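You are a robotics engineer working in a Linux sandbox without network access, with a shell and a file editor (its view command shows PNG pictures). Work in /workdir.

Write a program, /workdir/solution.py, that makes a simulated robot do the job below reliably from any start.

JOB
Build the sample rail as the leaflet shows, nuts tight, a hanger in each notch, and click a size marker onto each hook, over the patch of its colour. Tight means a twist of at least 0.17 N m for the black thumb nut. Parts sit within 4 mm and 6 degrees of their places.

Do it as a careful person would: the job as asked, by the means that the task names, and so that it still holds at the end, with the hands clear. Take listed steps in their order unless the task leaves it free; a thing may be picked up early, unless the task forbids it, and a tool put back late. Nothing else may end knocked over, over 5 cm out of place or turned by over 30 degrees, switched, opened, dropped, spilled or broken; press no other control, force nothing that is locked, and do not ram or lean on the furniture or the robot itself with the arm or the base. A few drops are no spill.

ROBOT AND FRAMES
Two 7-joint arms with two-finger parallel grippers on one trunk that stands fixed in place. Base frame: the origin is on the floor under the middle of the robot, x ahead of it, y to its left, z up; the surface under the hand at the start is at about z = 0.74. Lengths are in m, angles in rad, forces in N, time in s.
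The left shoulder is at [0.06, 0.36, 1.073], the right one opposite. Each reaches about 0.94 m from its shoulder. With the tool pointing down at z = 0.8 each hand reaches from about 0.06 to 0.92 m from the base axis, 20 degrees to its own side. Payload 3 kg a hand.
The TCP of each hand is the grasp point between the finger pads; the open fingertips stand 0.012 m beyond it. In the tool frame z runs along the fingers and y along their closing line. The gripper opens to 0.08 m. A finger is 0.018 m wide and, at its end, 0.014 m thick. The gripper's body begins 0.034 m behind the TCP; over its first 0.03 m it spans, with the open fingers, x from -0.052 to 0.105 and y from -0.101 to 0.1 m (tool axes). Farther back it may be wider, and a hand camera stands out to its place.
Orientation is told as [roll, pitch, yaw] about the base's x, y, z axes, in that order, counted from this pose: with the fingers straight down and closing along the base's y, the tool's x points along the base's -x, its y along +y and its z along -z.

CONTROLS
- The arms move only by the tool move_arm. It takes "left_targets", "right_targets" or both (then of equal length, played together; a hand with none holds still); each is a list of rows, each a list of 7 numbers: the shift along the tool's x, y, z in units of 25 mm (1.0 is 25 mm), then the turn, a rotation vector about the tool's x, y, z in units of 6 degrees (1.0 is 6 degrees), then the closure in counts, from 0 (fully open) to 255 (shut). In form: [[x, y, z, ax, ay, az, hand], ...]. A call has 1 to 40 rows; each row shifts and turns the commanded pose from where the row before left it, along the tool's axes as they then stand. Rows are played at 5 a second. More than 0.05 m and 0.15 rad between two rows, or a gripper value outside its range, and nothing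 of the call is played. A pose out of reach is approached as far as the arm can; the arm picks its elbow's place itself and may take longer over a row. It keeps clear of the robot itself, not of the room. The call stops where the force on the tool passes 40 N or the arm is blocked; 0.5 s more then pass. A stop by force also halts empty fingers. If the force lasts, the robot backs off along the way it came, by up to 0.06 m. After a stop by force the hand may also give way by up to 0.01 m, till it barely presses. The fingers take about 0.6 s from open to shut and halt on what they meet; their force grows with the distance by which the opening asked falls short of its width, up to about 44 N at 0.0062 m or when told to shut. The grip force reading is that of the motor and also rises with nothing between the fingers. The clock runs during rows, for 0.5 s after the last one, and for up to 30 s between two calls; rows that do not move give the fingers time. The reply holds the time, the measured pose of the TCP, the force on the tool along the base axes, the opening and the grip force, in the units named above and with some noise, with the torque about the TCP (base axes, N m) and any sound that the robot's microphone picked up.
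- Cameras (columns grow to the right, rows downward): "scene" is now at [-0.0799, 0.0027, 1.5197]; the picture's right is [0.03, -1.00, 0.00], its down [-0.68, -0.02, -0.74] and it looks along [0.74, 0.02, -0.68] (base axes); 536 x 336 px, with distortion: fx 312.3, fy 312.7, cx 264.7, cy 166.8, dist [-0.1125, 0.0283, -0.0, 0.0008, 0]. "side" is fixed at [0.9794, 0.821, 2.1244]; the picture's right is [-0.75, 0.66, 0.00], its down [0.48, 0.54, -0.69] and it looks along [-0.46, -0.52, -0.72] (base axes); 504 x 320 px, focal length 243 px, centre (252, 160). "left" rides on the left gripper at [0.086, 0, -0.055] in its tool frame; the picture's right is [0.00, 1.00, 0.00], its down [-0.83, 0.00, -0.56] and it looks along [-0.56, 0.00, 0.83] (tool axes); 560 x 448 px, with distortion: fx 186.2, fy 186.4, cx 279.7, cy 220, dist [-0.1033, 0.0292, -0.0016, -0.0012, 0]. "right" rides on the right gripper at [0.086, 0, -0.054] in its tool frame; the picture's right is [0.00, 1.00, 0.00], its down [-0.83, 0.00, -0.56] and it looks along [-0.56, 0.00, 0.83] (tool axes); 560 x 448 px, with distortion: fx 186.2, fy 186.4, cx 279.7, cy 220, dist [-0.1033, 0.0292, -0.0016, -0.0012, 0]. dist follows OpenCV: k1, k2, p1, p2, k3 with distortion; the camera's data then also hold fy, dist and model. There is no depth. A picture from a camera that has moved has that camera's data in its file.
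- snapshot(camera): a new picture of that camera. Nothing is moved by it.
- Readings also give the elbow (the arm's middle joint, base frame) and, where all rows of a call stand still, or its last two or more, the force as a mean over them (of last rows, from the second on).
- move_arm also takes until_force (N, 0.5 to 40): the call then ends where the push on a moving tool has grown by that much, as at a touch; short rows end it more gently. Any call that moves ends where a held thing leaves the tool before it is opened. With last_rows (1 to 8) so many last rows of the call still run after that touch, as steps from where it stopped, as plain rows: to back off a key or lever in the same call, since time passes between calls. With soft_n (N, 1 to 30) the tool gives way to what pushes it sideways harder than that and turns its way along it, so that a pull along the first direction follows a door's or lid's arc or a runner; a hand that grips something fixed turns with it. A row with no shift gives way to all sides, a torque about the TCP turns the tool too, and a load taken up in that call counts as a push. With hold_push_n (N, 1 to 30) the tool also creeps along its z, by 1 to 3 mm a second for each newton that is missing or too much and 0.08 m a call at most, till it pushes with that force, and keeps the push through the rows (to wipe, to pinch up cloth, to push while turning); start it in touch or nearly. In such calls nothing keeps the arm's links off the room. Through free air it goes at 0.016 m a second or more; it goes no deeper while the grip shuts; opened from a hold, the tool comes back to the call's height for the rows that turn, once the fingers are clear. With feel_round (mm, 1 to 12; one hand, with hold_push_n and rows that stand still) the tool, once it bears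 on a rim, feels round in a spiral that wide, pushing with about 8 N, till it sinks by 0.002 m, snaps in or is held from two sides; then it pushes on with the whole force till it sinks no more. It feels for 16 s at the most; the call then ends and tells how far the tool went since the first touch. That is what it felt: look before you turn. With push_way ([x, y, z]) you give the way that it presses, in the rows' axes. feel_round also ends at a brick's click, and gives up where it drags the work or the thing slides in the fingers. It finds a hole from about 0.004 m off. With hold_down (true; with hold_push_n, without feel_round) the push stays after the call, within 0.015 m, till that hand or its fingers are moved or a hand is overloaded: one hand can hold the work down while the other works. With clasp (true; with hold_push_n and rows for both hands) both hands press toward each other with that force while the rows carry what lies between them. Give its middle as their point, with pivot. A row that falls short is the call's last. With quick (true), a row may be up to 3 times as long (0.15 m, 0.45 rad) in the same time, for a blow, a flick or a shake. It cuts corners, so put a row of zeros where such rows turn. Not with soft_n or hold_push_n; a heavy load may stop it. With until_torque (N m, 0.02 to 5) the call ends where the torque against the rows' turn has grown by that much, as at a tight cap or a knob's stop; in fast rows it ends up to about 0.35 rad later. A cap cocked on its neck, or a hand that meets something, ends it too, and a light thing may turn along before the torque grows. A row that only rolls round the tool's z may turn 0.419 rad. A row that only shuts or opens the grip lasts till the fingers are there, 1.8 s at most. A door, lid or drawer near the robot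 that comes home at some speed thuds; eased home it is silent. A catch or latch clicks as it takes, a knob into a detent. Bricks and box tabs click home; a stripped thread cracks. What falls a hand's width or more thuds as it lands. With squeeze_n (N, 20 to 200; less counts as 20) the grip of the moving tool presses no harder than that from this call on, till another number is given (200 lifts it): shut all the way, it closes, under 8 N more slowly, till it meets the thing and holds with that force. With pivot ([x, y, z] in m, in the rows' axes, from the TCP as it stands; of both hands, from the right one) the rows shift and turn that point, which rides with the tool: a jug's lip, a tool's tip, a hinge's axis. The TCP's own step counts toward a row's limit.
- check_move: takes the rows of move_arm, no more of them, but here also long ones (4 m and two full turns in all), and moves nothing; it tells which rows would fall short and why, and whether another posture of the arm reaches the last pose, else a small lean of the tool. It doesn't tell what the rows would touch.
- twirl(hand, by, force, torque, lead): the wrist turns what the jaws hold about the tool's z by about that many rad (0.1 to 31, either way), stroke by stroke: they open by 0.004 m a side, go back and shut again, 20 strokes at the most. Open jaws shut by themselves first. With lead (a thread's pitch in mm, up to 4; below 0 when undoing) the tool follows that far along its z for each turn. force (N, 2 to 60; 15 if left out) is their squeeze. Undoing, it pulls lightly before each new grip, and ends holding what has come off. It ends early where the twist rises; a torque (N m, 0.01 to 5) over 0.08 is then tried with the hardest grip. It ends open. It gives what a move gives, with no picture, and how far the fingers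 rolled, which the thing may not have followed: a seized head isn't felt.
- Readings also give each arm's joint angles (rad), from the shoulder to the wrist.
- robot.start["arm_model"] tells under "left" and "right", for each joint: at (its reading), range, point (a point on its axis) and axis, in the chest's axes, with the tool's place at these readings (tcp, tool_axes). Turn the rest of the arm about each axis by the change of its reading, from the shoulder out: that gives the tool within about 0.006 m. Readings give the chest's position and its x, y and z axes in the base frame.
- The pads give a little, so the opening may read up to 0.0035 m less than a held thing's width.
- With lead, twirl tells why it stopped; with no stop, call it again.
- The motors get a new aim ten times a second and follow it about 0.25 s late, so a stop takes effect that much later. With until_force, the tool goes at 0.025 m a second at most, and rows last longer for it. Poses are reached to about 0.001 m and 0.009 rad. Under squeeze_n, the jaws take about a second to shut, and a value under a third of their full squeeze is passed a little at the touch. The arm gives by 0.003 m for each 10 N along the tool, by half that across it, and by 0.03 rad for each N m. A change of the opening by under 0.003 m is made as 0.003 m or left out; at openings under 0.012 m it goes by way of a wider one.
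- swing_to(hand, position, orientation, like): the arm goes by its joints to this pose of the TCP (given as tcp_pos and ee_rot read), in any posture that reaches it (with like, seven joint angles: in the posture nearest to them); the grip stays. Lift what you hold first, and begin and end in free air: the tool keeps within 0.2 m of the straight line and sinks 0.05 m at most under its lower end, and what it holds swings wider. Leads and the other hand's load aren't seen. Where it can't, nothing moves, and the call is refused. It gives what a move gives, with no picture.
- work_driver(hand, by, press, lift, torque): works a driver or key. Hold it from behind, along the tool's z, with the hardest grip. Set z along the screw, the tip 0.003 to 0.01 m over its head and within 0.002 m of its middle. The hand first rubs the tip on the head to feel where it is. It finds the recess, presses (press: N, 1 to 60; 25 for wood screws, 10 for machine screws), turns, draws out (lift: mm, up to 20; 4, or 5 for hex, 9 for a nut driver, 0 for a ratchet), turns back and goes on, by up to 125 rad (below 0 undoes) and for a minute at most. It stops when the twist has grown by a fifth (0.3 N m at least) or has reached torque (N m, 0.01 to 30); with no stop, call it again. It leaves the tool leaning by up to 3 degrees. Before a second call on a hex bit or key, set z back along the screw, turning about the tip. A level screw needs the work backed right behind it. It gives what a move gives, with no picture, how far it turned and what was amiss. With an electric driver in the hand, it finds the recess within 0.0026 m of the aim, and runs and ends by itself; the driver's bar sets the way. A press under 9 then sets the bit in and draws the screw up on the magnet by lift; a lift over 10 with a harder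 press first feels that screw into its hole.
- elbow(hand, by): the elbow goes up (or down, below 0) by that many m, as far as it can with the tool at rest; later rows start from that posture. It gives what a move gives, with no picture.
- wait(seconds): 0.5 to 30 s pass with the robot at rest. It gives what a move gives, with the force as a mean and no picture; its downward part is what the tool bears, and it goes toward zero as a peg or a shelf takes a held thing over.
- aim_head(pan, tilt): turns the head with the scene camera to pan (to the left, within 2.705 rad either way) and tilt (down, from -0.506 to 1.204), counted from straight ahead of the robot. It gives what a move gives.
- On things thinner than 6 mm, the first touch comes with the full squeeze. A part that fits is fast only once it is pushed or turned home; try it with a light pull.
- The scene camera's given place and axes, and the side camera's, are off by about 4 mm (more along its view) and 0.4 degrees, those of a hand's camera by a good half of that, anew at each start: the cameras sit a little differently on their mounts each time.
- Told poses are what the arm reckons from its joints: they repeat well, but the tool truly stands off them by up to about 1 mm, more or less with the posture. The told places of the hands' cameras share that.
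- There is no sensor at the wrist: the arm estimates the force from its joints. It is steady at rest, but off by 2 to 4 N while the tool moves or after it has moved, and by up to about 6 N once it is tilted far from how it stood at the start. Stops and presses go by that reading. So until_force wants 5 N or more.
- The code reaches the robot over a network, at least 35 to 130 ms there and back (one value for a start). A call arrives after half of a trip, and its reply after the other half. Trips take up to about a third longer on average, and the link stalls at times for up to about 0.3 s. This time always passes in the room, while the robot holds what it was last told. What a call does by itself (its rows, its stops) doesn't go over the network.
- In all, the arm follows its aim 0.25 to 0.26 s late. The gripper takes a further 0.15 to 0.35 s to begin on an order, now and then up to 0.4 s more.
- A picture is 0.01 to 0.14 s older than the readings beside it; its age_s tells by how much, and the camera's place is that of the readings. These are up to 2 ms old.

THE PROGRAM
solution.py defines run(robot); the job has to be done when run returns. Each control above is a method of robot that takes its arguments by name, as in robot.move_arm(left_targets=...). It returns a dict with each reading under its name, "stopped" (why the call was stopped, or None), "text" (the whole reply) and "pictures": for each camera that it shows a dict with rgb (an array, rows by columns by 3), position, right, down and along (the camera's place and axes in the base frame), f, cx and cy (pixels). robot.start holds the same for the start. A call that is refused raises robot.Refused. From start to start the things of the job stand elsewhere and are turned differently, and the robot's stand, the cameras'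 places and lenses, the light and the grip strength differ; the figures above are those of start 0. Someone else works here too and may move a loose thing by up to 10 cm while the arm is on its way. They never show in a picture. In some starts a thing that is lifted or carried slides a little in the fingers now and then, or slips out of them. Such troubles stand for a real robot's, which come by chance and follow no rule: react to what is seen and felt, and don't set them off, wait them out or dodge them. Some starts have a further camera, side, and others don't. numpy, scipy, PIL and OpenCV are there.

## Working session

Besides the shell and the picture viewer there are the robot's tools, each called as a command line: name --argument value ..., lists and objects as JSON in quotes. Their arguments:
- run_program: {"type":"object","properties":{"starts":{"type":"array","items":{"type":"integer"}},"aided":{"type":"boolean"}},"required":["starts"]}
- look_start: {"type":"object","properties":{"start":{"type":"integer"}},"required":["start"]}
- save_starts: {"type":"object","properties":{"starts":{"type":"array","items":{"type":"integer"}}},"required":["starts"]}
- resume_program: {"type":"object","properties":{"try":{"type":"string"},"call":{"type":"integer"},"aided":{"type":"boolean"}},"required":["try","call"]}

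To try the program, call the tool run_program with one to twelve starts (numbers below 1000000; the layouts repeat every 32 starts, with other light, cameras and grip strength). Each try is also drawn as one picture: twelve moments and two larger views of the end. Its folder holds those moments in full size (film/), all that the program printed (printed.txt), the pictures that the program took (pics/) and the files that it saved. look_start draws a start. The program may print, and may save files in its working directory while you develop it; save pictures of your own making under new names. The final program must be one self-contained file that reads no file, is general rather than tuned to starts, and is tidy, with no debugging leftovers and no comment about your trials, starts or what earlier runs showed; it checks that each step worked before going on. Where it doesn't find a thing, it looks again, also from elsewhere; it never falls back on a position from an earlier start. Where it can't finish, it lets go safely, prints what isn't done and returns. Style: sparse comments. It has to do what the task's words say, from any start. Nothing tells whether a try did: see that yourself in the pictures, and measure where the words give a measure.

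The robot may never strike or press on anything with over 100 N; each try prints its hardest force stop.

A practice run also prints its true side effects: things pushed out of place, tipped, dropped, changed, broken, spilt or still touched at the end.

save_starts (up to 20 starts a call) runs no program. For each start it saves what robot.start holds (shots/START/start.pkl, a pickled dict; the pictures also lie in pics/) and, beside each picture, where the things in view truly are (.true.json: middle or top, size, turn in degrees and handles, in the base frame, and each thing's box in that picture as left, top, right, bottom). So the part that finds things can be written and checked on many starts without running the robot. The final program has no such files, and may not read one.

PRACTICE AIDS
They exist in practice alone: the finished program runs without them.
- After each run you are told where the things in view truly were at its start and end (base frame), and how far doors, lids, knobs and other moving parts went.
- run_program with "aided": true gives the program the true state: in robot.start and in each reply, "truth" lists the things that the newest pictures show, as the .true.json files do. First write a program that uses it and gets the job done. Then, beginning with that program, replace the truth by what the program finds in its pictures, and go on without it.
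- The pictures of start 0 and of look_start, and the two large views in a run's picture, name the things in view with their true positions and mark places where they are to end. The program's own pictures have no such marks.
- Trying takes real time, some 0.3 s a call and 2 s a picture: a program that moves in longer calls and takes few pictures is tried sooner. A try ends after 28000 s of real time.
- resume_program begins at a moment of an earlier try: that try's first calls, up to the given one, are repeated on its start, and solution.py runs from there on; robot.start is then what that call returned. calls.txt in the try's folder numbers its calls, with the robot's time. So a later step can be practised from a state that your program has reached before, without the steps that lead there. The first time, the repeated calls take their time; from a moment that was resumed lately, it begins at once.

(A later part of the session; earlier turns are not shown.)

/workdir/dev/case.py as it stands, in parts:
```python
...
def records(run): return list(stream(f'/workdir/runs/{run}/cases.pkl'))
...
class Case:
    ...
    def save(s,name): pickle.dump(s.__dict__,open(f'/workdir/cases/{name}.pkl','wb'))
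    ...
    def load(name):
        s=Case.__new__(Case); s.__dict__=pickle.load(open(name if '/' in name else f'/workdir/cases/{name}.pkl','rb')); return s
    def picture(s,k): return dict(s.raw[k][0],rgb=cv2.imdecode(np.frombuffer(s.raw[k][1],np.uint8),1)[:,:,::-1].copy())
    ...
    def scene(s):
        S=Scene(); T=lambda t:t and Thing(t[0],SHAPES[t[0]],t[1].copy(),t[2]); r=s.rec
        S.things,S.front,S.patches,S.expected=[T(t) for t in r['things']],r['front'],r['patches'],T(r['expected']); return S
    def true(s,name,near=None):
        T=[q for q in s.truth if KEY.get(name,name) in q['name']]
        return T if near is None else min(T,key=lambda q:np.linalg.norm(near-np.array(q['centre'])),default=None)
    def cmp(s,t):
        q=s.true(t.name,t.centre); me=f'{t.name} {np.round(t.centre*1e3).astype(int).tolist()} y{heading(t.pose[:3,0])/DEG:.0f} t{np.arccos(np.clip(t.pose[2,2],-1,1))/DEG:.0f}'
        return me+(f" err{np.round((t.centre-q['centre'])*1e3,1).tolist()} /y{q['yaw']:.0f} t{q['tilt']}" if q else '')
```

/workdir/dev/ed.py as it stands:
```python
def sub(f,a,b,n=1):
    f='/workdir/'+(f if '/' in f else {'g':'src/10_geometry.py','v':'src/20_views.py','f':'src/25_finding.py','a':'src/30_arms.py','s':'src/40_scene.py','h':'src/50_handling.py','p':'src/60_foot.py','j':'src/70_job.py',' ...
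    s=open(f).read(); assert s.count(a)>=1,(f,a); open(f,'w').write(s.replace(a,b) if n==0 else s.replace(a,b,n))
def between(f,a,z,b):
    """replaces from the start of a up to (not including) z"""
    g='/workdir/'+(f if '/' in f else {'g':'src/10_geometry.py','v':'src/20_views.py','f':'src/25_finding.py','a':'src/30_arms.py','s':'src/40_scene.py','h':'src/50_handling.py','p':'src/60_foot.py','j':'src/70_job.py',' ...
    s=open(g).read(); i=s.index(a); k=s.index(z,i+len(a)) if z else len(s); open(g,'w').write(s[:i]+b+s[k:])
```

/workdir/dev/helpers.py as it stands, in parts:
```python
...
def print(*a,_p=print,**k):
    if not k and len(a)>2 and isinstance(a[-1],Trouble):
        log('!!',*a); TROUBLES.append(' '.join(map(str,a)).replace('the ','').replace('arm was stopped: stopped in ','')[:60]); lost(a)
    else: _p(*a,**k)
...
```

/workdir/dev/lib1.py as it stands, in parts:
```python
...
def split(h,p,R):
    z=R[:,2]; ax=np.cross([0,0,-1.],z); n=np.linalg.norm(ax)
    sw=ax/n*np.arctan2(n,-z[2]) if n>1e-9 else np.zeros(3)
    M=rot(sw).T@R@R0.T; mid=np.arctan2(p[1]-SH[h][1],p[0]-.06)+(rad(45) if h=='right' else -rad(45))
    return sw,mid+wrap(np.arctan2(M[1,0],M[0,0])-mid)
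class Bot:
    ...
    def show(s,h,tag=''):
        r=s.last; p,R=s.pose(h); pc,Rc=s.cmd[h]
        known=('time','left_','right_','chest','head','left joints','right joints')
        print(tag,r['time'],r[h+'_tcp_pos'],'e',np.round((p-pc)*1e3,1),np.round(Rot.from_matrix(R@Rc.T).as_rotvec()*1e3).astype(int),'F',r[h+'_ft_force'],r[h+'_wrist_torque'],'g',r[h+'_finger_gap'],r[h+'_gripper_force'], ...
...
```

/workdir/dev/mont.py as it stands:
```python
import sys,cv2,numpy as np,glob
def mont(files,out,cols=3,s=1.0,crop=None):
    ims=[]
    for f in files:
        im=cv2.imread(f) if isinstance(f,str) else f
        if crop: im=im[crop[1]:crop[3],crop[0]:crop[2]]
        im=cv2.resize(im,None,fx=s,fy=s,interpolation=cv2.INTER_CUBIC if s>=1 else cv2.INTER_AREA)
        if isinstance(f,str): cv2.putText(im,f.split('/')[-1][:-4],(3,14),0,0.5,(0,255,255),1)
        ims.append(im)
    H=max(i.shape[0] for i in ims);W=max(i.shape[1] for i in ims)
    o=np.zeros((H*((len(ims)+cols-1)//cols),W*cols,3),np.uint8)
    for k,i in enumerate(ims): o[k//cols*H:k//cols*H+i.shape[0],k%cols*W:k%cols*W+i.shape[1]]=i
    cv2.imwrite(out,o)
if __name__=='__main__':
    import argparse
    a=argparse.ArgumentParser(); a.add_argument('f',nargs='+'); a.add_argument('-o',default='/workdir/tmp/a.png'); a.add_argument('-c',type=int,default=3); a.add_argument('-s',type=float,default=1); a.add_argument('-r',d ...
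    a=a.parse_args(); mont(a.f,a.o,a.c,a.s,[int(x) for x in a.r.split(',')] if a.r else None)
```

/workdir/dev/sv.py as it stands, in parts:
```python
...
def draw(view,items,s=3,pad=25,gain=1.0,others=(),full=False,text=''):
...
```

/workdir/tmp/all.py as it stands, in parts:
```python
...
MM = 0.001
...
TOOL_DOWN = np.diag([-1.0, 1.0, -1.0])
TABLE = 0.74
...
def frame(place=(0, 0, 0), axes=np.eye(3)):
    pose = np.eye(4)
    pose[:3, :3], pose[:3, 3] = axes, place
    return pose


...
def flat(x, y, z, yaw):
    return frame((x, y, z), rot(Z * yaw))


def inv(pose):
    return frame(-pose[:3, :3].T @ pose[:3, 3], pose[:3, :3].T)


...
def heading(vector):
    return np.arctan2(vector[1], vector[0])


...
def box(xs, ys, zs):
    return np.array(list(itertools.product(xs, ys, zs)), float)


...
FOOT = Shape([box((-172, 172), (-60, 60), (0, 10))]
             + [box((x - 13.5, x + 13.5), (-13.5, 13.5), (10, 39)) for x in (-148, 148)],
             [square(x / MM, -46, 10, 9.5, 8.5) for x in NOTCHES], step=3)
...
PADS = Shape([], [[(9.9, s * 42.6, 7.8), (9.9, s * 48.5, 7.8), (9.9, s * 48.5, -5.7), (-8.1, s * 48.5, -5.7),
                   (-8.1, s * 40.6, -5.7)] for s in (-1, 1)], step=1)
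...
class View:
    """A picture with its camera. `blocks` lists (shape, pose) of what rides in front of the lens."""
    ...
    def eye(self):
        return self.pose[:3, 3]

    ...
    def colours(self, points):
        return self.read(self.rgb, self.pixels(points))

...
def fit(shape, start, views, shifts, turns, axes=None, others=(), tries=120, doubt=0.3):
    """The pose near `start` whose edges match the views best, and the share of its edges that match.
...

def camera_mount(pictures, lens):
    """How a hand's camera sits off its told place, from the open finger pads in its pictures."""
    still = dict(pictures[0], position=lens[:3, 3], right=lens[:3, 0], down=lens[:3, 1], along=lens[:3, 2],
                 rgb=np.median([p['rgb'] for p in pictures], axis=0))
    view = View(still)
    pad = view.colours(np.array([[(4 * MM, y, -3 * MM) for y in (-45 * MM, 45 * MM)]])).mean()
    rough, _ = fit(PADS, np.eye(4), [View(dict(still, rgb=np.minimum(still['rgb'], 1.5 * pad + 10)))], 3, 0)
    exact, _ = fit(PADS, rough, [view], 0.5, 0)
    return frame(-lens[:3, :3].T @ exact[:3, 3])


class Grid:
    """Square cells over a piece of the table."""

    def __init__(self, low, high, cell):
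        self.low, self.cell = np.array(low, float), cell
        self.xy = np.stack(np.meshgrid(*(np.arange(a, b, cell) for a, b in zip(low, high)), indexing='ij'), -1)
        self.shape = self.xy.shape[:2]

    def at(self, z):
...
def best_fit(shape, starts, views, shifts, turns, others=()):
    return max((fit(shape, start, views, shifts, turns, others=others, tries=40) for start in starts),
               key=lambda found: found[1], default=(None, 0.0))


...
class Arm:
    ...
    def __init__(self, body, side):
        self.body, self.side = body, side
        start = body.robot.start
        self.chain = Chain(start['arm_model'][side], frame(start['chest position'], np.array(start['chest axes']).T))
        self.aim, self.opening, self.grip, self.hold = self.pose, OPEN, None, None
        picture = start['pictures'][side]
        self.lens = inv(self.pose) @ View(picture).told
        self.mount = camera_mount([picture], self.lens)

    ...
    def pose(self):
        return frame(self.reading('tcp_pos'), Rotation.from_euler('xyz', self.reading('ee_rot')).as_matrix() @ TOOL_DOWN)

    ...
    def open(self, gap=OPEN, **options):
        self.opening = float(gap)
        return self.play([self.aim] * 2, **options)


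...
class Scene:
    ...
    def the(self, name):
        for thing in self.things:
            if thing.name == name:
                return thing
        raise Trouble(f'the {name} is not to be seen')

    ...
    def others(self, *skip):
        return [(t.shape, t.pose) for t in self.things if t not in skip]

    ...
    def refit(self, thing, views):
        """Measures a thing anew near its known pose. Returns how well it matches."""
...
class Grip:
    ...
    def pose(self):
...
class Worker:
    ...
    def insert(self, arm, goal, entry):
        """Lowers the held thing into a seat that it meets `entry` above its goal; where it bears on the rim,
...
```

```bash
cd /workdir && cat dev/sv.py | head -60; cat dev/ed.py; cat > tmp/p2.py <<'E'
import sys; sys.path.insert(0,'/workdir/dev')
from case import *
R=records('027_start226')
for i,r in enumerate(R):
    print({k:(v if k in('kind','name','last','score') else '..') for k,v in r.items()})
    c=Case('027_start226',r); c.save(f'226_foot{i}')
E
python tmp/p2.py; cat runs/027_start226/log.txt | tail -20
```

```text
"""dev helpers on top of the src modules"""
import glob,json,pickle,sys,re,time
sys.path.insert(0,'/workdir/dev'); sys.path.insert(0,'/workdir/tmp')
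from mont import mont
exec(compile(''.join(open(f).read() for f in sorted(glob.glob('/workdir/src/*.py'))),'/workdir/tmp/all.py','exec'))
open('/workdir/tmp/all.py','w').write(''.join(open(f).read() for f in sorted(glob.glob('/workdir/src/*.py'))))
np.set_printoptions(precision=4,suppress=True,linewidth=160)
def load(f):
    d=json.load(open(f[:-4]+'.json')); d['rgb']=cv2.imread(f)[:,:,::-1].copy(); return d
def draw(view,items,s=3,pad=25,gain=1.0,others=(),full=False,text=''):
    im=cv2.resize(np.clip(view.rgb[:,:,::-1]*gain,0,255).astype(np.uint8),None,fx=s,fy=s,interpolation=cv2.INTER_CUBIC); U=[]
    for k,(sh,T) in enumerate(items):
        p,n,w,_,fr=outline(sh,T,view,others); p=p[fr]; uv=(view.pixels(apply(T,p))+0.5)*s-0.5; U.append(uv)
        for q in uv: cv2.circle(im,(int(round(q[0]*4)),int(round(q[1]*4))),3,[(255,0,255),(0,255,0),(255,255,0)][k%3],-1,cv2.LINE_AA,2)
    if not full and sum(map(len,U)):
        U=np.concatenate(U); a=np.maximum(U.min(0)-pad*s,0).astype(int); b=(U.max(0)+pad*s).astype(int); im=im[a[1]:b[1],a[0]:b[0]].copy()
    cv2.putText(im,text,(2,12),0,0.45,(0,255,255),1)
    return im
def fitbox(im,w,h):
    s=min(w/im.shape[1],h/im.shape[0]); return cv2.resize(im,None,fx=s,fy=s,interpolation=cv2.INTER_AREA if s<1 else cv2.INTER_CUBIC)
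def show(T): return '%s %s'%(np.round(T[:3,3]*1e3,1),np.round(Rotation.from_matrix(T[:3,:3]).as_euler('xyz',degrees=True),1))
def sub(f,a,b,n=1):
    f='/workdir/'+(f if '/' in f else {'g':'src/10_geometry.py','v':'src/20_views.py','f':'src/25_finding.py','a':'src/30_arms.py','s':'src/40_scene.py','h':'src/50_handling.py','p':'src/60_foot.py','j':'src/70_job.py','d':'dev/helpers.py'}[f])
    s=open(f).read(); assert s.count(a)>=1,(f,a); open(f,'w').write(s.replace(a,b) if n==0 else s.replace(a,b,n))
def between(f,a,z,b):
    """replaces from the start of a up to (not including) z"""
    g='/workdir/'+(f if '/' in f else {'g':'src/10_geometry.py','v':'src/20_views.py','f':'src/25_finding.py','a':'src/30_arms.py','s':'src/40_scene.py','h':'src/50_handling.py','p':'src/60_foot.py','j':'src/70_job.py','d':'dev/helpers.py'}[f])
    s=open(g).read(); i=s.index(a); k=s.index(z,i+len(a)) if z else len(s); open(g,'w').write(s[:i]+b+s[k:])
{'index': '..', 'args': '..', 'kind': 'refit', 'time': '..', 'pics': '..', 'last': 2, 'things': '..', 'front': '..', 'patches': '..', 'expected': '..', 'cams': '..'}
{'index': '..', 'args': '..', 'kind': 'refit', 'time': '..', 'pics': '..', 'last': 4, 'things': '..', 'front': '..', 'patches': '..', 'expected': '..', 'cams': '..'}
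223#83p0   swing right [0.094, -0.452, -0.405, 2.475, -0.195, 1.091, -0.18]
225#85p0   swing right [0.094, -0.452, -0.405, 2.475, -0.195, 1.091, -0.18]
231#88p1   swing right [0.094, -0.452, -0.405, 2.475, -0.195, 1.091, -0.18]
235#90p1   elbow {'hand': 'left', 'by': 0.02010378338717822} None
236#92p2   refit 2 s0.44  foot [715, 13, 760] err[-6.5, 1.3, 0.5] y-87.6 t0.0 /y-87 t0
248#97p4   refit 2 s0.64  foot [721, 12, 760] err[-0.1, -0.2, 0.5] y-87.6 t0.0 /y-87 t0
```

```bash
cd /workdir && cat > tmp/p2.py <<'E'
import sys; sys.path.insert(0,'/workdir/dev')
from case import *
c=Case.load('226_foot0'); S=c.scene(); f=S.the('foot'); print('prior',c.cmp(f)); p0=f.pose.copy()
print(S.refit(f,c.views),c.cmp(f))
q=c.true('foot')[0]; T=flat(*q['centre'][:2],TABLE,heading(f.pose[:3,0]))
print('true',fit(FOOT,T,c.views,(.5,.5,0),(0,0,.3),others=S.others(f),doubt=0)[1])
for sh in (4,6,8):
  for tries in (60,120):
    P,s=fit(FOOT,p0,c.views,(sh,sh,0),(0,0,2),others=S.others(f),tries=tries,doubt=0); print(sh,tries,s,show(P))
ims=[draw(v,[(FOOT,f.pose),(FOOT,T)],s=2,full=True,others=S.others(f)) for v in c.views]
cv2.imwrite('tmp/a.png',np.hstack(ims))
E
python tmp/p2.py; grep -n "foot" runs/022_start226/log.txt | head -30
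```

```text
prior foot [722, 10, 760] y-88 t0 err[0.8, -2.2, 0.5] /y-87 t0
0.4383677041399062 foot [715, 13, 760] y-88 t0 err[-6.5, 1.3, 0.5] /y-87 t0
true 0.2241187671919583
4 60 0.4383677041399062 [714.5  13.3 740. ] [  0.    0.  -87.6]
4 120 0.4401208628330522 [714.6  13.3 740. ] [  0.    0.  -87.6]
6 60 0.43999653609571443 [714.6  13.3 740. ] [  0.    0.  -87.6]
6 120 0.4390528239323382 [714.6  13.3 740. ] [  0.    0.  -87.6]
8 60 0.43756395089877487 [714.5  13.3 740. ] [  0.    0.  -87.6]
8 120 0.4388233737138222 [714.5  13.3 740. ] [  0.    0.  -87.6]
1:25#15p5 survey 0.592 foot[713, 39, 760] leaf[1080, -18, 870] boar[793, -283, 748] rack[807, 363, 744] pegs[807, 363, 757] hang[795, 269, 814] hang[802, 305, 813] hang[809, 378, 813] hang[817, 413, 813] hang[797, 344, 813] hang[823, 448, 817] post[751, -252, 768] post[751, -299, 766] rail[796, -205, 766] yell[795, -339, 764] oran[632, -303, 757] red[866, -358, 764] purp[767, -409, 753] blue[918, -361, 765] gree[719, -346, 758] nut[806, -386, 756] nut[902, -254, 756]
2:56#16p5 == foot cpu33 [0.1, -0.2]
4:67#19p6   refine 1 s0.73  foot [711, 38, 760] err[-9.2, -5.0, 0.5] y-88.0 t0.0 /y-88 t0
8:91#34p9   refit 2 s0.45  foot [715, 13, 760] err[-5.8, 1.2, 0.5] y-87.8 t0.0 /y-87 t0
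16:143#66p18 survey 0.592 foot[715, 13, 760] leaf[1080, -18, 870] boar[793, -283, 748] rack[807, 363, 744] pegs[807, 363, 757] hang[795, 270, 814] hang[802, 305, 813] hang[810, 342, 813] hang[809, 378, 813] hang[816, 414, 813] hang[826, 450, 813] post[750, -299, 768] rail[794, -205, 766] yell[795, -338, 764] oran[632, -304, 757] red[867, -359, 764] purp[768, -410, 752] blue[917, -361, 764] gree[719, -346, 757] nut[806, -386, 756] nut[903, -254, 756]
18:189#80p24 survey 0.592 foot[722, 10, 760] leaf[1083, -17, 870] boar[793, -283, 748] rack[807, 363, 744] pegs[807, 363, 757] hang[796, 270, 813] hang[796, 311, 812] hang[810, 342, 812] hang[810, 378, 814] hang[817, 414, 814] hang[823, 448, 817] post[750, -299, 768] rail[796, -204, 764] yell[796, -339, 764] oran[634, -305, 759] red[870, -360, 761] purp[768, -410, 752] blue[926, -362, 759] gree[719, -346, 758] nut[903, -254, 756] nut[807, -386, 754]
27:240#96p29   refit 2 s0.44  foot [715, 13, 760] err[-6.5, 1.4, 0.5] y-87.6 t0.0 /y-87 t0
62:363#202p50 survey 0.592 foot[714, 8, 760] leaf[1079, -18, 870] boar[793, -283, 748] rack[807, 363, 744] pegs[807, 363, 757] hang[810, 342, 812] hang[795, 269, 814] hang[802, 305, 813] hang[817, 413, 813] hang[809, 378, 813] hang[822, 448, 817] post[752, -299, 768] rail[796, -205, 765] oran[632, -304, 757] red[865, -358, 764] purp[768, -410, 752] blue[917, -361, 764] gree[719, -346, 758] nut[902, -254, 756] nut[806, -386, 756]
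63:411#215p56 survey 0.592 foot[721, 9, 760] leaf[1083, -17, 870] boar[793, -283, 748] rack[807, 363, 744] pegs[807, 363, 757] hang[796, 270, 813] hang[795, 307, 814] hang[802, 343, 814] hang[810, 378, 814] hang[816, 413, 813] hang[823, 448, 817] post[751, -299, 769] rail[796, -205, 764] yell[794, -340, 767] oran[633, -305, 759] red[870, -360, 760] purp[767, -409, 753] blue[926, -362, 759] gree[718, -346, 758] nut[903, -254, 756] nut[807, -386, 754]
67:456#225p61   refit 2 s0.43  foot [714, 13, 760] err[-6.5, 1.1, 0.5] y-87.7 t0.0 /y-87 t0
89:555#289p76 survey 0.592 foot[721, 10, 760] leaf[1083, -17, 870] boar[793, -283, 748] rack[807, 363, 744] pegs[807, 363, 757] hang[792, 272, 813] hang[796, 311, 813] hang[809, 378, 813] hang[816, 414, 813] hang[797, 344, 813] hang[823, 449, 814] post[983, 12, 761] rail[796, -205, 764] yell[792, -334, 764] oran[632, -303, 757] red[866, -360, 764] purp[768, -410, 752] blue[916, -361, 764] gree[719, -346, 757] nut[806, -386, 756] nut[903, -254, 756]
90:602#302p82 survey 0.592 foot[721, 10, 760] leaf[1083, -17, 870] boar[793, -283, 748] rack[807, 363, 744] pegs[807, 363, 757] hang[791, 272, 814] hang[797, 307, 814] hang[803, 343, 814] hang[810, 378, 814] hang[823, 448, 817] hang[816, 414, 813] rail[796, -204, 764] yell[796, -340, 765] oran[634, -305, 759] red[870, -360, 761] purp[767, -410, 753] blue[925, -362, 759] gree[719, -346, 758] nut[807, -386, 754]
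97:662#319p90   refit 2 s0.63  foot [721, 11, 760] err[1.0, -0.5, 0.5] y-87.7 t0.0 /y-87 t0
102:686#336p95 survey 0.592 foot[721, 11, 760] leaf[1083, -17, 870] boar[793, -283, 748] rack[807, 363, 744] pegs[807, 363, 757] hang[791, 271, 814] hang[801, 305, 813] hang[810, 342, 812] hang[816, 414, 813] hang[809, 378, 813] hang[823, 450, 814] rail[988, -6, 750] yell[795, -340, 761] oran[631, -303, 758] red[867, -358, 763] purp[768, -410, 752] blue[917, -361, 765] gree[719, -347, 757] nut[806, -386, 756] nut[902, -255, 756]
103:730#349p101 survey 0.592 foot[721, 11, 760] leaf[1083, -17, 870] boar[793, -283, 748] rack[807, 363, 744] pegs[807, 363, 757] hang[791, 271, 814] hang[797, 307, 814] hang[802, 343, 814] hang[810, 378, 814] hang[823, 448, 817] hang[817, 414, 813] rail[796, -205, 764] yell[795, -340, 765] oran[634, -305, 758] red[871, -360, 760] purp[768, -410, 752] blue[925, -362, 759] gree[719, -346, 757] nut[807, -386, 754] nut[903, -254, 756]
107:777#359p106   refit 2 s0.61  foot [720, 12, 760] err[0.4, 0.2, 0.5] y-87.6 t0.0 /y-87 t0
109:798#373p111 survey 0.592 foot[720, 12, 760] leaf[1079, -18, 870] boar[793, -283, 748] rack[807, 363, 744] pegs[807, 363, 757] hang[801, 305, 812] hang[794, 271, 813] hang[809, 378, 813] hang[817, 414, 813] hang[824, 450, 814] hang[798, 344, 812] post[793, -201, 764] oran[631, -304, 757] red[865, -359, 764] purp[768, -410, 752] blue[916, -361, 765] gree[719, -346, 757] nut[806, -386, 756] nut[902, -254, 756]
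110:842#386p117 survey 0.592 foot[720, 12, 760] leaf[1082, -17, 870] boar[793, -283, 748] rack[807, 363, 744] pegs[807, 363, 757] hang[796, 269, 813] hang[797, 307, 814] hang[802, 343, 814] hang[810, 378, 814] hang[824, 449, 815] hang[817, 414, 814] rail[796, -204, 764] yell[797, -340, 763] oran[634, -305, 759] red[871, -360, 760] purp[768, -409, 752] blue[926, -362, 758] gree[719, -346, 757] nut[807, -386, 754]
114:888#396p122   refit 2 s0.62  foot [721, 12, 760] err[0.9, -0.3, 0.5] y-87.7 t0.0 /y-87 t0
```

View /workdir/tmp/a.png

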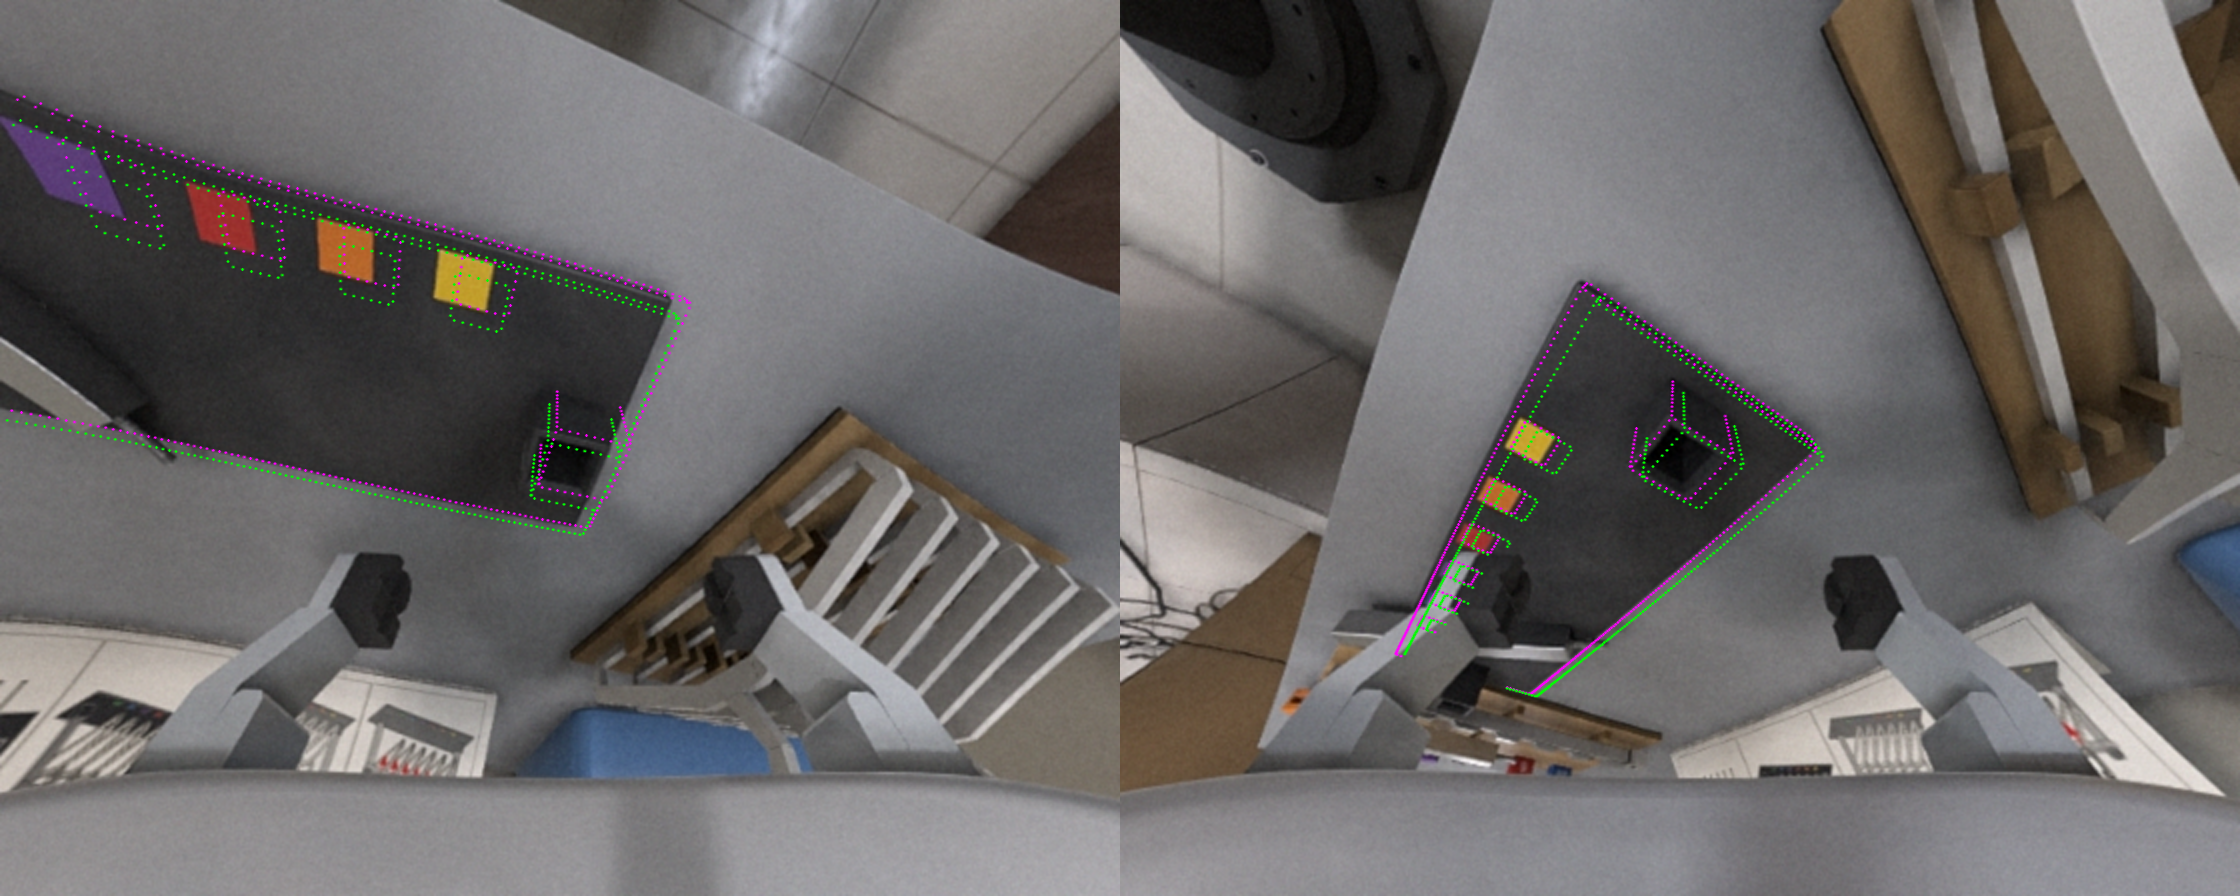

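```bash
cd /workdir; ls runs/027_start226 runs/027_start226/pics; ls shots | wc -l; ls shots/0 shots/0/pics; cat > tmp/p2.py <<'E'
import sys; sys.path.insert(0,'/workdir/dev')
from case import *
c=Case.load('226_foot0')
for side,(mount,lens) in c.rec['cams'].items(): print(side,show(mount))
for n in ('231_survey0','233_survey0','255_survey0'):
    for side,(mount,lens) in Case.load(n).rec['cams'].items(): print(n,side,show(mount))
E
python tmp/p2.py; cat dev/helpers.py | head -120
```

```text
runs/027_start226:
calls.txt
cases.pkl
film
film.png
log.txt
pics
printed.txt
solution.py
truths.pkl

runs/027_start226/pics:
110_left.json
110_left.png
116_left.json
116_left.png
119_right.json
119_right.png
122_right.json
122_right.png
32
shots/0:
pics
start.pkl

shots/0/pics:
000_left.json
000_left.png
000_left.true.json
000_right.json
000_right.png
000_right.true.json
000_scene.json
000_scene.png
000_scene.true.json
000_side.json
000_side.png
000_side.true.json
left [-5.1 -4.4  1.1] [0. 0. 0.]
right [ 0.3 -2.6  3.5] [0. 0. 0.]
231_survey0 left [ 0.7 -1.2 -3.3] [0. 0. 0.]
231_survey0 right [0.5 1.8 0.5] [0. 0. 0.]
233_survey0 left [-1.  -1.3 -0.7] [0. 0. 0.]
233_survey0 right [-3.7  0.3  1.2] [0. 0. 0.]
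255_survey0 left [-0.1  0.2  2.6] [0. 0. 0.]
255_survey0 right [-1.3 -3.7 -2. ] [0. 0. 0.]
import pickle,glob,time,traceback,os,warnings; warnings.simplefilter('ignore')
TRUTHS=open('truths.pkl','wb'); LOG=open('log.txt','w',buffering=1); J=[None]; CALLS=[0]; PICS=[0]; G=globals()
def log(*a): print(f'{J[0].body.readings["time"]:.0f}#{CALLS[0]}p{PICS[0]}',*a,file=LOG)
def fmt(T): return '%s %s'%(np.round(T[:3,3]*1e3,1).tolist(),np.round(Rotation.from_matrix(T[:3,:3]).as_euler('xyz',degrees=True),1).tolist())
def ftool(a,T):
    l,s=a.lean_and_spin(T); return f'{a.side[0]}{np.round(T[:3,3]*1e3).astype(int).tolist()} lean{np.round(l[:2]/DEG).astype(int).tolist()} spin{s/DEG:.0f}'
KEY=dict(rail='notched',hanger='small')
def cmp(t,pose=None):
    pose=t.pose if pose is None else pose; c=apply(pose,t.shape.middle)
    me=f'y{heading(pose[:3,0])/DEG:.1f} t{np.arccos(np.clip(pose[2,2],-1,1))/DEG:.1f}'
    T=[q for q in J[0].body.readings.get('truth',[]) if KEY.get(t.name,t.name) in q['name']]
    if not T: return f'{t.name} {np.round(c*1e3,1).tolist()} {me}'
    q=min(T,key=lambda q:np.linalg.norm(c-q['centre']))
    return f"{t.name} {np.round(c*1e3).astype(int).tolist()} err{np.round((c-q['centre'])*1e3,1).tolist()} {me} /y{q['yaw']:.0f} t{q['tilt']}"
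def wrapm(cls,name):
    def deco(f):
        old=getattr(cls,name); setattr(cls,name,lambda self,*a,**k:f(old,self,*a,**k))
    return deco
@wrapm(Body,'call')
def _(old,self,name,**k):
    r=old(self,name,**k); CALLS[0]+=1; PICS[0]+=name=='snapshot'
    if name=='snapshot' and 'truth' in r: pickle.dump((CALLS[0],PICS[0],k['camera'],r['truth']),TRUTHS); TRUTHS.flush()
    if name=='elbow': log('  elbow',k,r['stopped'])
    if name=='swing_to': log('  swing',k['hand'],r[k['hand']+'_joint angles'])
    odd=[l[:170] for l in r['text'].split('\n') if l.startswith(('heard','stopped')) or 'out of reach' in l]
    if name=='twirl': log('  twirl',r['fingers rolled'],r['strokes'],r['stopped'],odd,np.round(r[k['hand']+'_tcp_pos'],4))
    elif k.get('feel_round'): log(name,[l for l in r['text'].split('\n') if not l.startswith(('chest','head','left_j','right_j','left_e','right_e'))],r['stopped'])
    elif odd: log('  ',odd,[r[h+'_ft_force'] for h in('left','right') if h+'_targets' in k])
    return r
CASES=open('cases.pkl','wb')
@wrapm(Arm,'look')
def _(old,self):
    v=old(self); v.tag=(PICS[0],self.side,self.gap); return v
def record(kind,S,views,**k):
    p=lambda t:t and (t.name,t.pose,t.built)
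    pickle.dump(dict(k,kind=kind,time=J[0].body.readings['time'],pics=[v.tag for v in views],last=PICS[0],things=[p(t) for t in S.things],front=S.front,patches=S.patches,expected=p(S.expected),
        cams={a.side:(a.mount,a.lens) for a in J[0].body.arms}),CASES); CASES.flush()
DEPTH=[0]
for nm in('refit','refine'):
    @wrapm(Scene,nm)
    def _(old,self,t,v,*a,nm=nm):
        if not DEPTH[0] and t in self.things: record(nm,self,v,index=self.things.index(t),args=a)
        DEPTH[0]+=1
        try: s=old(self,t,v,*a)
        finally: DEPTH[0]-=1
        if not DEPTH[0]: log(' ',nm,len(v),f's{s:.2f}',f'c{t.certainty:.1f}'*(t.name in COLOURS),cmp(t))
        return s
@wrapm(Scene,'update')
def _(old,self,*a):
    record('survey',self,a[0]); DEPTH[0]+=1
    try: old(self,*a)
    finally: DEPTH[0]-=1
    log('survey',round(self.front,3),*[f'{t.name[:4]}{np.round(t.centre*1e3).astype(int).tolist()}' for t in self.things if not t.built and t.name!='clutter'])
@wrapm(Worker,'check_hold')
def _(old,self,arm):
    h=arm.hold; v=old(self,arm); d=arm.hold@inv(h); m=arm.held.shape.middle
    log('  hold',np.round(GAIN,2),f'gap{arm.gap*1e3:.1f} d{np.round((apply(arm.hold,arm.grip.point)-apply(h,arm.grip.point))*1e3,1).tolist()}{np.round(rotvec(d)/DEG,1).tolist()}',cmp(arm.held,v.tool@arm.hold),'| before',cmp(arm.held,v.tool@h).split('err')[-1].split(' y')[0]); return v
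@wrapm(Worker,'pick')
def _(old,self,t,*a,**k):
    t0=time.process_time(); arm,goal=old(self,t,*a,**k); g=arm.grip; log('  picked',g.axis.round(1),(g.point*1e3).round(),f'tilt{g.tilt/DEG:.0f}','->',ftool(arm,goal@inv(arm.hold)),f'cpu{time.process_time()-t0:.1f}'); return arm,goal
@wrapm(Worker,'hold_out')
def _(old,self,t,*a):
    t0=time.process_time(); log('  handover',t.name,fmt(t.pose)); h=old(self,t,*a); log('  held out',ftool(h,h.pose),fmt(t.pose),f'cpu{time.process_time()-t0:.1f}'); return h
@wrapm(Job,'straighten')
def _(old,self,n):
    r=old(self,n); log('  straighten',n,r,np.round(apply(inv(self.scene.the('foot').pose),self.done['nut',n].centre)*1e3,1)); return r
@wrapm(Job,'nudge')
def _(old,self,arm,p,y,o,g):
    log('  nudge',np.round(p*1e3,1),round(y/DEG),g); old(self,arm,p,y,o,g)
@wrapm(Worker,'grasp')
def _(old,self,arm,*a):
    old(self,arm,*a); log('  grasp',f'gap{arm.gap*1e3:.1f}',arm.reading('gripper_force'),ftool(arm,arm.pose))
@wrapm(Worker,'insert')
def _(old,self,arm,goal,e):
    r=old(self,arm,goal,e); log('  insert',np.round((r-goal)[:2,3]*1e3,1),np.round((arm.pose@arm.hold-goal)[:3,3]*1e3,1),arm.reading('ft_force'),arm.reading('wrist_torque')); return r
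@wrapm(Job,'press')
def _(old,self,arm,tool,f):
    old(self,arm,tool,f); log('  press',f,np.round((arm.pose-tool)[:3,3]*1e3,1),arm.reading('ft_force'),self.body.heard)
@wrapm(Floorplan,'plan')
def _(old,self,p):
    m,f=old(self,p); log(' plan',round(f,1),[(int(e),round(d*1e3),round(a/DEG)) for e,d,a in m]); return m,f
class Pk(pickle.Pickler):
    def persistent_id(s,o):
        if o is J[0].body.robot: return 'robot'
        if isinstance(o,(Shape,type)): return next((k for k,v in G.items() if v is o),None)
@wrapm(Job,'perform')
def _(old,self,step):
    if step==('review',) and any(v is None for v in self.done.values()):
        if all(self.done['nut',n] for n in SOCKETS): [self.straighten(n) for n in(1,2,1,2)]
        r=self.done['rail',]; arm=self.body.nearer_arm(r.centre); self.inspect(arm,r,back=.08)
        [self.square_up(arm,n) for n in range(6) if self.done['marker',n]]
        self.done[step]=None; return
    if not WANT(step): self.done[step]=None; return
    self.body.call('wait',seconds=0.5); self.body.readings.pop('pictures',None)
    with open(f'state_{self.body.readings["time"]:.1f}.pkl','wb') as f: Pk(f).dump((self,CALLS[0]))
    log('==',*step,f'cpu{time.process_time():.0f}',[round(float(a.reading('joint angles')[2]),1) for a in self.body.arms])
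    BEFORE(self,step); old(self,step)
def BEFORE(job,step): pass
def skip(step):
    job=J[0]; log('!! SKIP',*step); TROUBLES.append(f'SKIP {step}')
    if step[0] in('foot','post','rail'): raise Fatal()
    job.done[step]=None
    if step[0]=='nut': job.done['tight nut',step[1]]=None
    if step[0]=='hanger': job.done['marker',step[1]]=None
class Fatal(Exception): pass
FAILS=collections.Counter()
def print(*a,_p=print,**k):
    if not k and len(a)>2 and isinstance(a[-1],Trouble):
        log('!!',*a); TROUBLES.append(' '.join(map(str,a)).replace('the ','').replace('arm was stopped: stopped in ','')[:60]); lost(a)
    else: _p(*a,**k)
TROUBLES=[]
def lost(a):
    b=J[0].body; arm=next((x for x in b.arms if x.held),None)
    if arm and ('left the tool' in str(a[-1]) or arm.gap<1e-3):
        b.call('wait',seconds=1.5); b.snapshot('scene'); n=KEY.get(arm.held.name,arm.held.name)
        log('  DROP',arm.held.name,'from',fmt(arm.held.pose),'at',fmt(arm.pose@arm.hold),'truth',[(np.round(np.array(q['centre'])*1e3).astype(int).tolist(),q['yaw'],q['tilt']) for q in b.readings.get('truth',[]) if n in q['name'] and (n!='small' or q['tilt']>12)])
    FAILS[a[:-2]]+=2 if 'to be seen' in str(a[-1]) or 'no grip' in str(a[-1]) else 1
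    if FAILS[a[:-2]]>=GIVE_UP[0]: skip(a[:-2])
GIVE_UP=[5]
def judge(job):
```

save_starts --starts '[226,227,229,230,231,233,236,241,250,252,253,255,192,193,203,205,206,207,208,210]'

```text
shots/226: start.pkl, pics/000_scene.true.json, pics/000_right.true.json, pics/000_left.true.json, pics/000_side.true.json
shots/227: start.pkl, pics/000_scene.true.json, pics/000_right.true.json, pics/000_left.true.json, pics/000_side.true.json
shots/229: start.pkl, pics/000_scene.true.json, pics/000_right.true.json, pics/000_left.true.json, pics/000_side.true.json
shots/230: start.pkl, pics/000_scene.true.json, pics/000_right.true.json, pics/000_left.true.json, pics/000_side.true.json
shots/231: start.pkl, pics/000_scene.true.json, pics/000_right.true.json, pics/000_left.true.json, pics/000_side.true.json
shots/233: start.pkl, pics/000_scene.true.json, pics/000_right.true.json, pics/000_left.true.json, pics/000_side.true.json
shots/236: start.pkl, pics/000_scene.true.json, pics/000_right.true.json, pics/000_left.true.json, pics/000_side.true.json
shots/241: start.pkl, pics/000_scene.true.json, pics/000_right.true.json, pics/000_left.true.json, pics/000_side.true.json
shots/250: start.pkl, pics/000_scene.true.json, pics/000_right.true.json, pics/000_left.true.json, pics/000_side.true.json
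shots/252: start.pkl, pics/000_scene.true.json, pics/000_right.true.json, pics/000_left.true.json, pics/000_side.true.json
shots/253: start.pkl, pics/000_scene.true.json, pics/000_right.true.json, pics/000_left.true.json, pics/000_side.true.json
shots/255: start.pkl, pics/000_scene.true.json, pics/000_right.true.json, pics/000_left.true.json, pics/000_side.true.json
shots/192: start.pkl, pics/000_scene.true.json, pics/000_right.true.json, pics/000_left.true.json, pics/000_side.true.json
shots/193: start.pkl, pics/000_scene.true.json, pics/000_right.true.json, pics/000_left.true.json, pics/000_side.true.json
shots/203: start.pkl, pics/000_scene.true.json, pics/000_right.true.json, pics/000_left.true.json, pics/000_side.true.json
shots/205: start.pkl, pics/000_scene.true.json, pics/000_right.true.json, pics/000_left.true.json, pics/000_side.true.json
shots/206: start.pkl, pics/000_scene.true.json, pics/000_right.true.json, pics/000_left.true.json, pics/000_side.true.json
shots/207: start.pkl, pics/000_scene.true.json, pics/000_right.true.json, pics/000_left.true.json, pics/000_side.true.json
shots/208: start.pkl, pics/000_scene.true.json, pics/000_right.true.json, pics/000_left.true.json, pics/000_side.true.json
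shots/210: start.pkl, pics/000_scene.true.json, pics/000_right.true.json, pics/000_left.true.json, pics/000_side.true.json
```

```bash
cd /workdir && cat > dev/mounts.py <<'E'
import sys; sys.path.insert(0,'/workdir/dev')
from sv import *
def start(i,side):
    st=pickle.load(open(f'/workdir/shots/{i}/start.pkl','rb')); pic=st['pictures'][side]
    pose=frame(st[side+'_tcp_pos'],Rotation.from_euler('xyz',st[side+'_ee_rot']).as_matrix()@TOOL_DOWN); lens=inv(pose)@View(pic).told
    return pic,lens
def still(pic,lens,mount=np.eye(4)): return View(dict(pic,position=lens[:3,3],right=lens[:3,0],down=lens[:3,1],along=lens[:3,2]),mount)
if __name__=='__main__':
    rows=[]
    for i in sorted(int(d.split('/')[-1]) for d in glob.glob('/workdir/shots/*')):
        for side in('left','right'):
            pic,lens=start(i,side); m=camera_mount([pic],lens); v=still(pic,lens,m)
            s=fit(PADS,np.eye(4),[v],.1,0,tries=4)[1]; rows.append((s,i,side,m[:3,3]*1e3,draw(v,[(PADS,np.eye(4))],s=3,pad=22,gain=1.6,text=f'{i}{side} {s:.2f} {np.round(m[:3,3]*1e3,1)}')))
    rows.sort(key=lambda r:r[0])
    for r in rows[:12]: print(round(r[0],2),*r[1:4])
    print(np.percentile([r[0] for r in rows],[10,50,90]),np.std([r[3] for r in rows],0),np.abs([r[3] for r in rows]).max(0))
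    pick=rows[:5]+[r for r in rows if r[1]==226]+rows[-1:]
    ims=[cv2.resize(r[4],(800,240)) for r in pick]
    cv2.imwrite('/workdir/tmp/a.png',np.vstack([np.hstack(ims[k:k+2]) for k in range(0,8,2)]))
E
python dev/mounts.py
```

```text
0.5 226 left [-5.1198 -4.3586  1.0702]
0.72 229 right [-1.0848 -1.2921 -5.5338]
0.73 26 left [-0.6505  2.4388 -2.8986]
0.74 9 left [-1.6849  0.4828 -0.2433]
0.74 23 right [-1.6152  0.6805  0.5744]
0.75 16 left [-1.8538  1.2432  2.7949]
0.75 7 left [ 0.5724 -0.269   0.915 ]
0.75 203 right [2.3589 0.8411 5.225 ]
0.76 30 left [-2.218   0.7693 -2.5371]
0.76 233 right [-3.6724  0.3295  1.1831]
0.76 16 right [-1.1774 -3.9069  0.9259]
0.76 227 right [2.5892 1.4566 1.0317]
[0.763  0.7926 0.8151] [1.5792 1.4675 2.7721] [5.1198 4.3586 8.1204]
```

View /workdir/tmp/a.png

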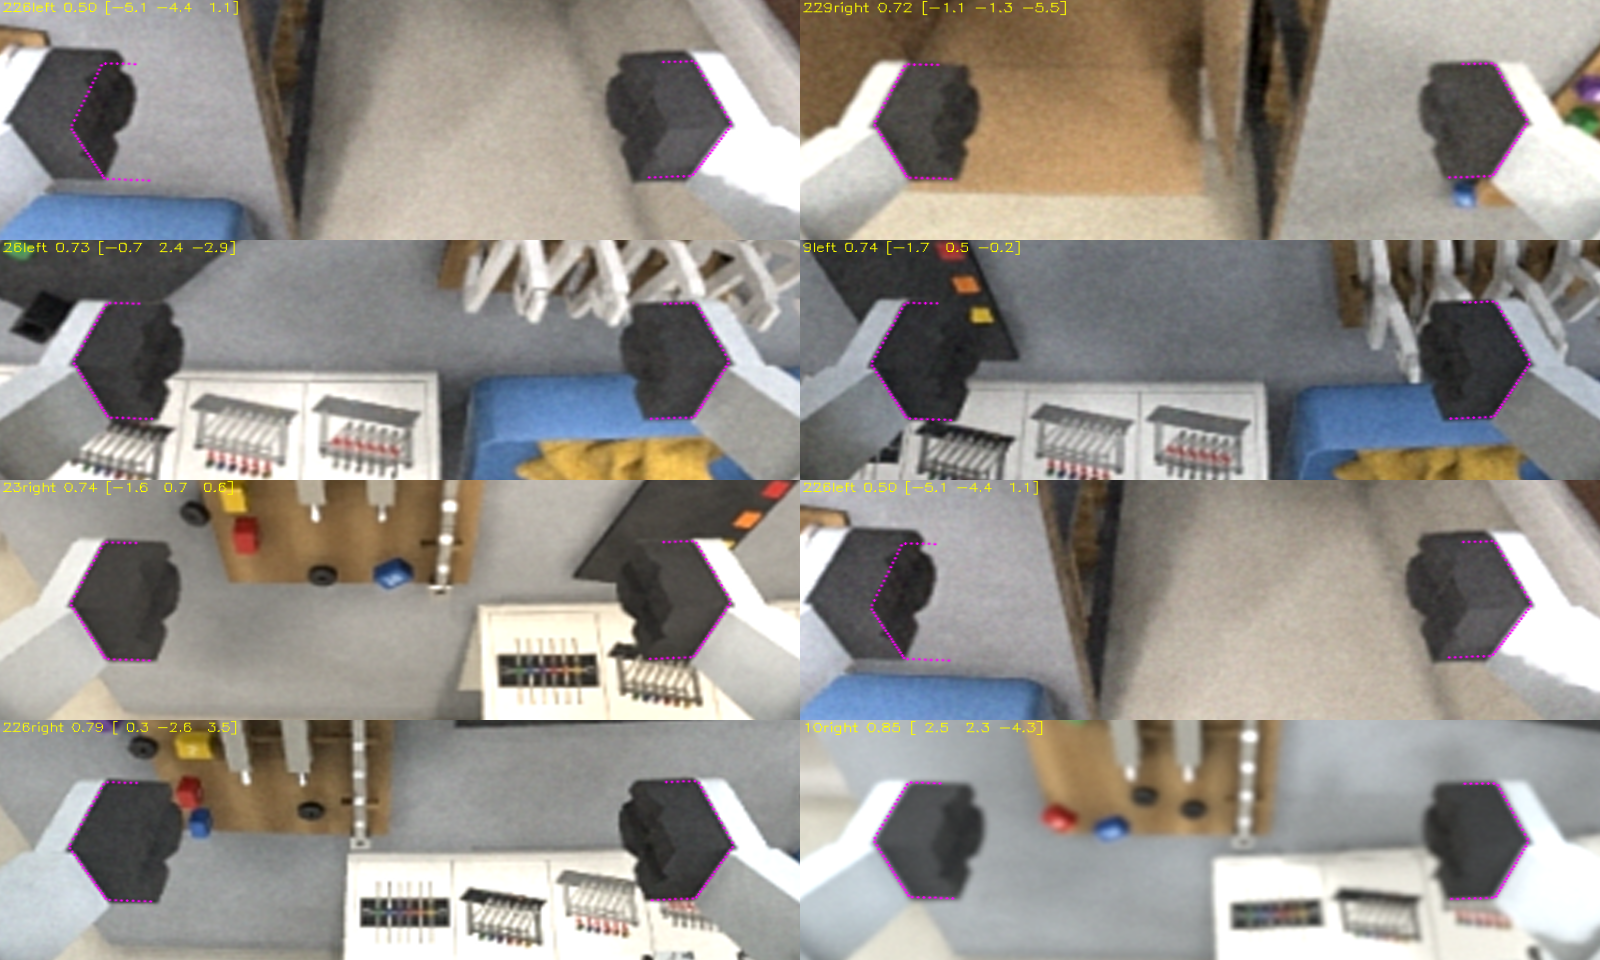

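```bash
cd /workdir && cp -r src tmp/src_bak_022 && python - <<'E'
import sys; sys.path.insert(0,'dev')
from ed import *
between('f','def camera_mount','class Grid','''def camera_mount(picture, lens):
    """How a hand's camera sits off its told place, from the open finger pads in its picture."""
    still = dict(picture, position=lens[:3, 3], right=lens[:3, 0], down=lens[:3, 1], along=lens[:3, 2])
    view = View(still)
    pad = np.percentile(view.colours(box((-4, 0, 4), (-48, -44, -40, 40, 44, 48), (-3, 3))[None] * MM).mean(2), 30)
    dimmed = View(dict(still, rgb=np.minimum(still['rgb'], 1.7 * pad + 12)))
    rough = [fit(PADS, frame(lens[:3, :3] @ offset * MM), [dimmed], 3, 0)[0] for offset in box((-3, 3), (-3, 3), (-9, 0, 9))]
    exact, _ = best_fit(PADS, rough, [view], 0.5, 0)
    return frame(-lens[:3, :3].T @ exact[:3, 3])


''')
sub('a','camera_mount([picture], self.lens)','camera_mount(picture, self.lens)')
sub('dev/mounts.py','camera_mount([pic],lens)','camera_mount(pic,lens)')
E
grep -rn "camera_mount" dev tests | grep -v mounts.py | cut -c1-200; time python dev/mounts.py
```

```text
dev/dry.py:31:G['camera_mount']=lambda *a:np.eye(4)
dev/sd.py:9:        mounts[h]=camera_mount([p]+[s['pic'] for s in sh if s['side']==h][:2],lens[h])
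0.72 229 right [-1.0823 -1.2702 -5.4927]
0.72 226 left [-0.2194 -0.1462  8.7154]
0.73 26 left [-0.6521  2.4641 -2.8565]
0.74 9 left [-1.6844  0.4966 -0.2186]
0.74 23 right [-1.6172  0.6809  0.58  ]
0.75 7 left [ 0.5768 -0.2943  0.8567]
0.75 16 left [-1.8532  1.2591  2.8298]
0.75 203 right [2.3579 0.8391 5.2252]
0.76 30 left [-2.2198  0.7946 -2.4995]
0.76 233 right [-3.6698  0.3576  1.2305]
0.76 16 right [-1.1782 -3.9009  0.9261]
0.76 227 right [2.5869 1.4673 1.0578]
[0.7637 0.7945 0.8178] [1.5089 1.393  2.8707] [3.6698 3.9009 8.7154]
real	1m8.561s
user	1m38.689s
sys	0m2.200s
```

save_starts --starts '[300,301,302,303,304,305,306,307,308,309,310,311,312,313,314,315,316,317,318,319]'

```text
shots/300: start.pkl, pics/000_scene.true.json, pics/000_right.true.json, pics/000_left.true.json, pics/000_side.true.json
shots/301: start.pkl, pics/000_scene.true.json, pics/000_right.true.json, pics/000_left.true.json, pics/000_side.true.json
shots/302: start.pkl, pics/000_scene.true.json, pics/000_right.true.json, pics/000_left.true.json, pics/000_side.true.json
shots/303: start.pkl, pics/000_scene.true.json, pics/000_right.true.json, pics/000_left.true.json, pics/000_side.true.json
shots/304: start.pkl, pics/000_scene.true.json, pics/000_right.true.json, pics/000_left.true.json, pics/000_side.true.json
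shots/305: start.pkl, pics/000_scene.true.json, pics/000_right.true.json, pics/000_left.true.json, pics/000_side.true.json
shots/306: start.pkl, pics/000_scene.true.json, pics/000_right.true.json, pics/000_left.true.json, pics/000_side.true.json
shots/307: start.pkl, pics/000_scene.true.json, pics/000_right.true.json, pics/000_left.true.json, pics/000_side.true.json
shots/308: start.pkl, pics/000_scene.true.json, pics/000_right.true.json, pics/000_left.true.json, pics/000_side.true.json
shots/309: start.pkl, pics/000_scene.true.json, pics/000_right.true.json, pics/000_left.true.json, pics/000_side.true.json
shots/310: start.pkl, pics/000_scene.true.json, pics/000_right.true.json, pics/000_left.true.json, pics/000_side.true.json
shots/311: start.pkl, pics/000_scene.true.json, pics/000_right.true.json, pics/000_left.true.json, pics/000_side.true.json
shots/312: start.pkl, pics/000_scene.true.json, pics/000_right.true.json, pics/000_left.true.json, pics/000_side.true.json
shots/313: start.pkl, pics/000_scene.true.json, pics/000_right.true.json, pics/000_left.true.json, pics/000_side.true.json
shots/314: start.pkl, pics/000_scene.true.json, pics/000_right.true.json, pics/000_left.true.json, pics/000_side.true.json
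shots/315: start.pkl, pics/000_scene.true.json, pics/000_right.true.json, pics/000_left.true.json, pics/000_side.true.json
shots/316: start.pkl, pics/000_scene.true.json, pics/000_right.true.json, pics/000_left.true.json, pics/000_side.true.json
shots/317: start.pkl, pics/000_scene.true.json, pics/000_right.true.json, pics/000_left.true.json, pics/000_side.true.json
shots/318: start.pkl, pics/000_scene.true.json, pics/000_right.true.json, pics/000_left.true.json, pics/000_side.true.json
shots/319: start.pkl, pics/000_scene.true.json, pics/000_right.true.json, pics/000_left.true.json, pics/000_side.true.json
```

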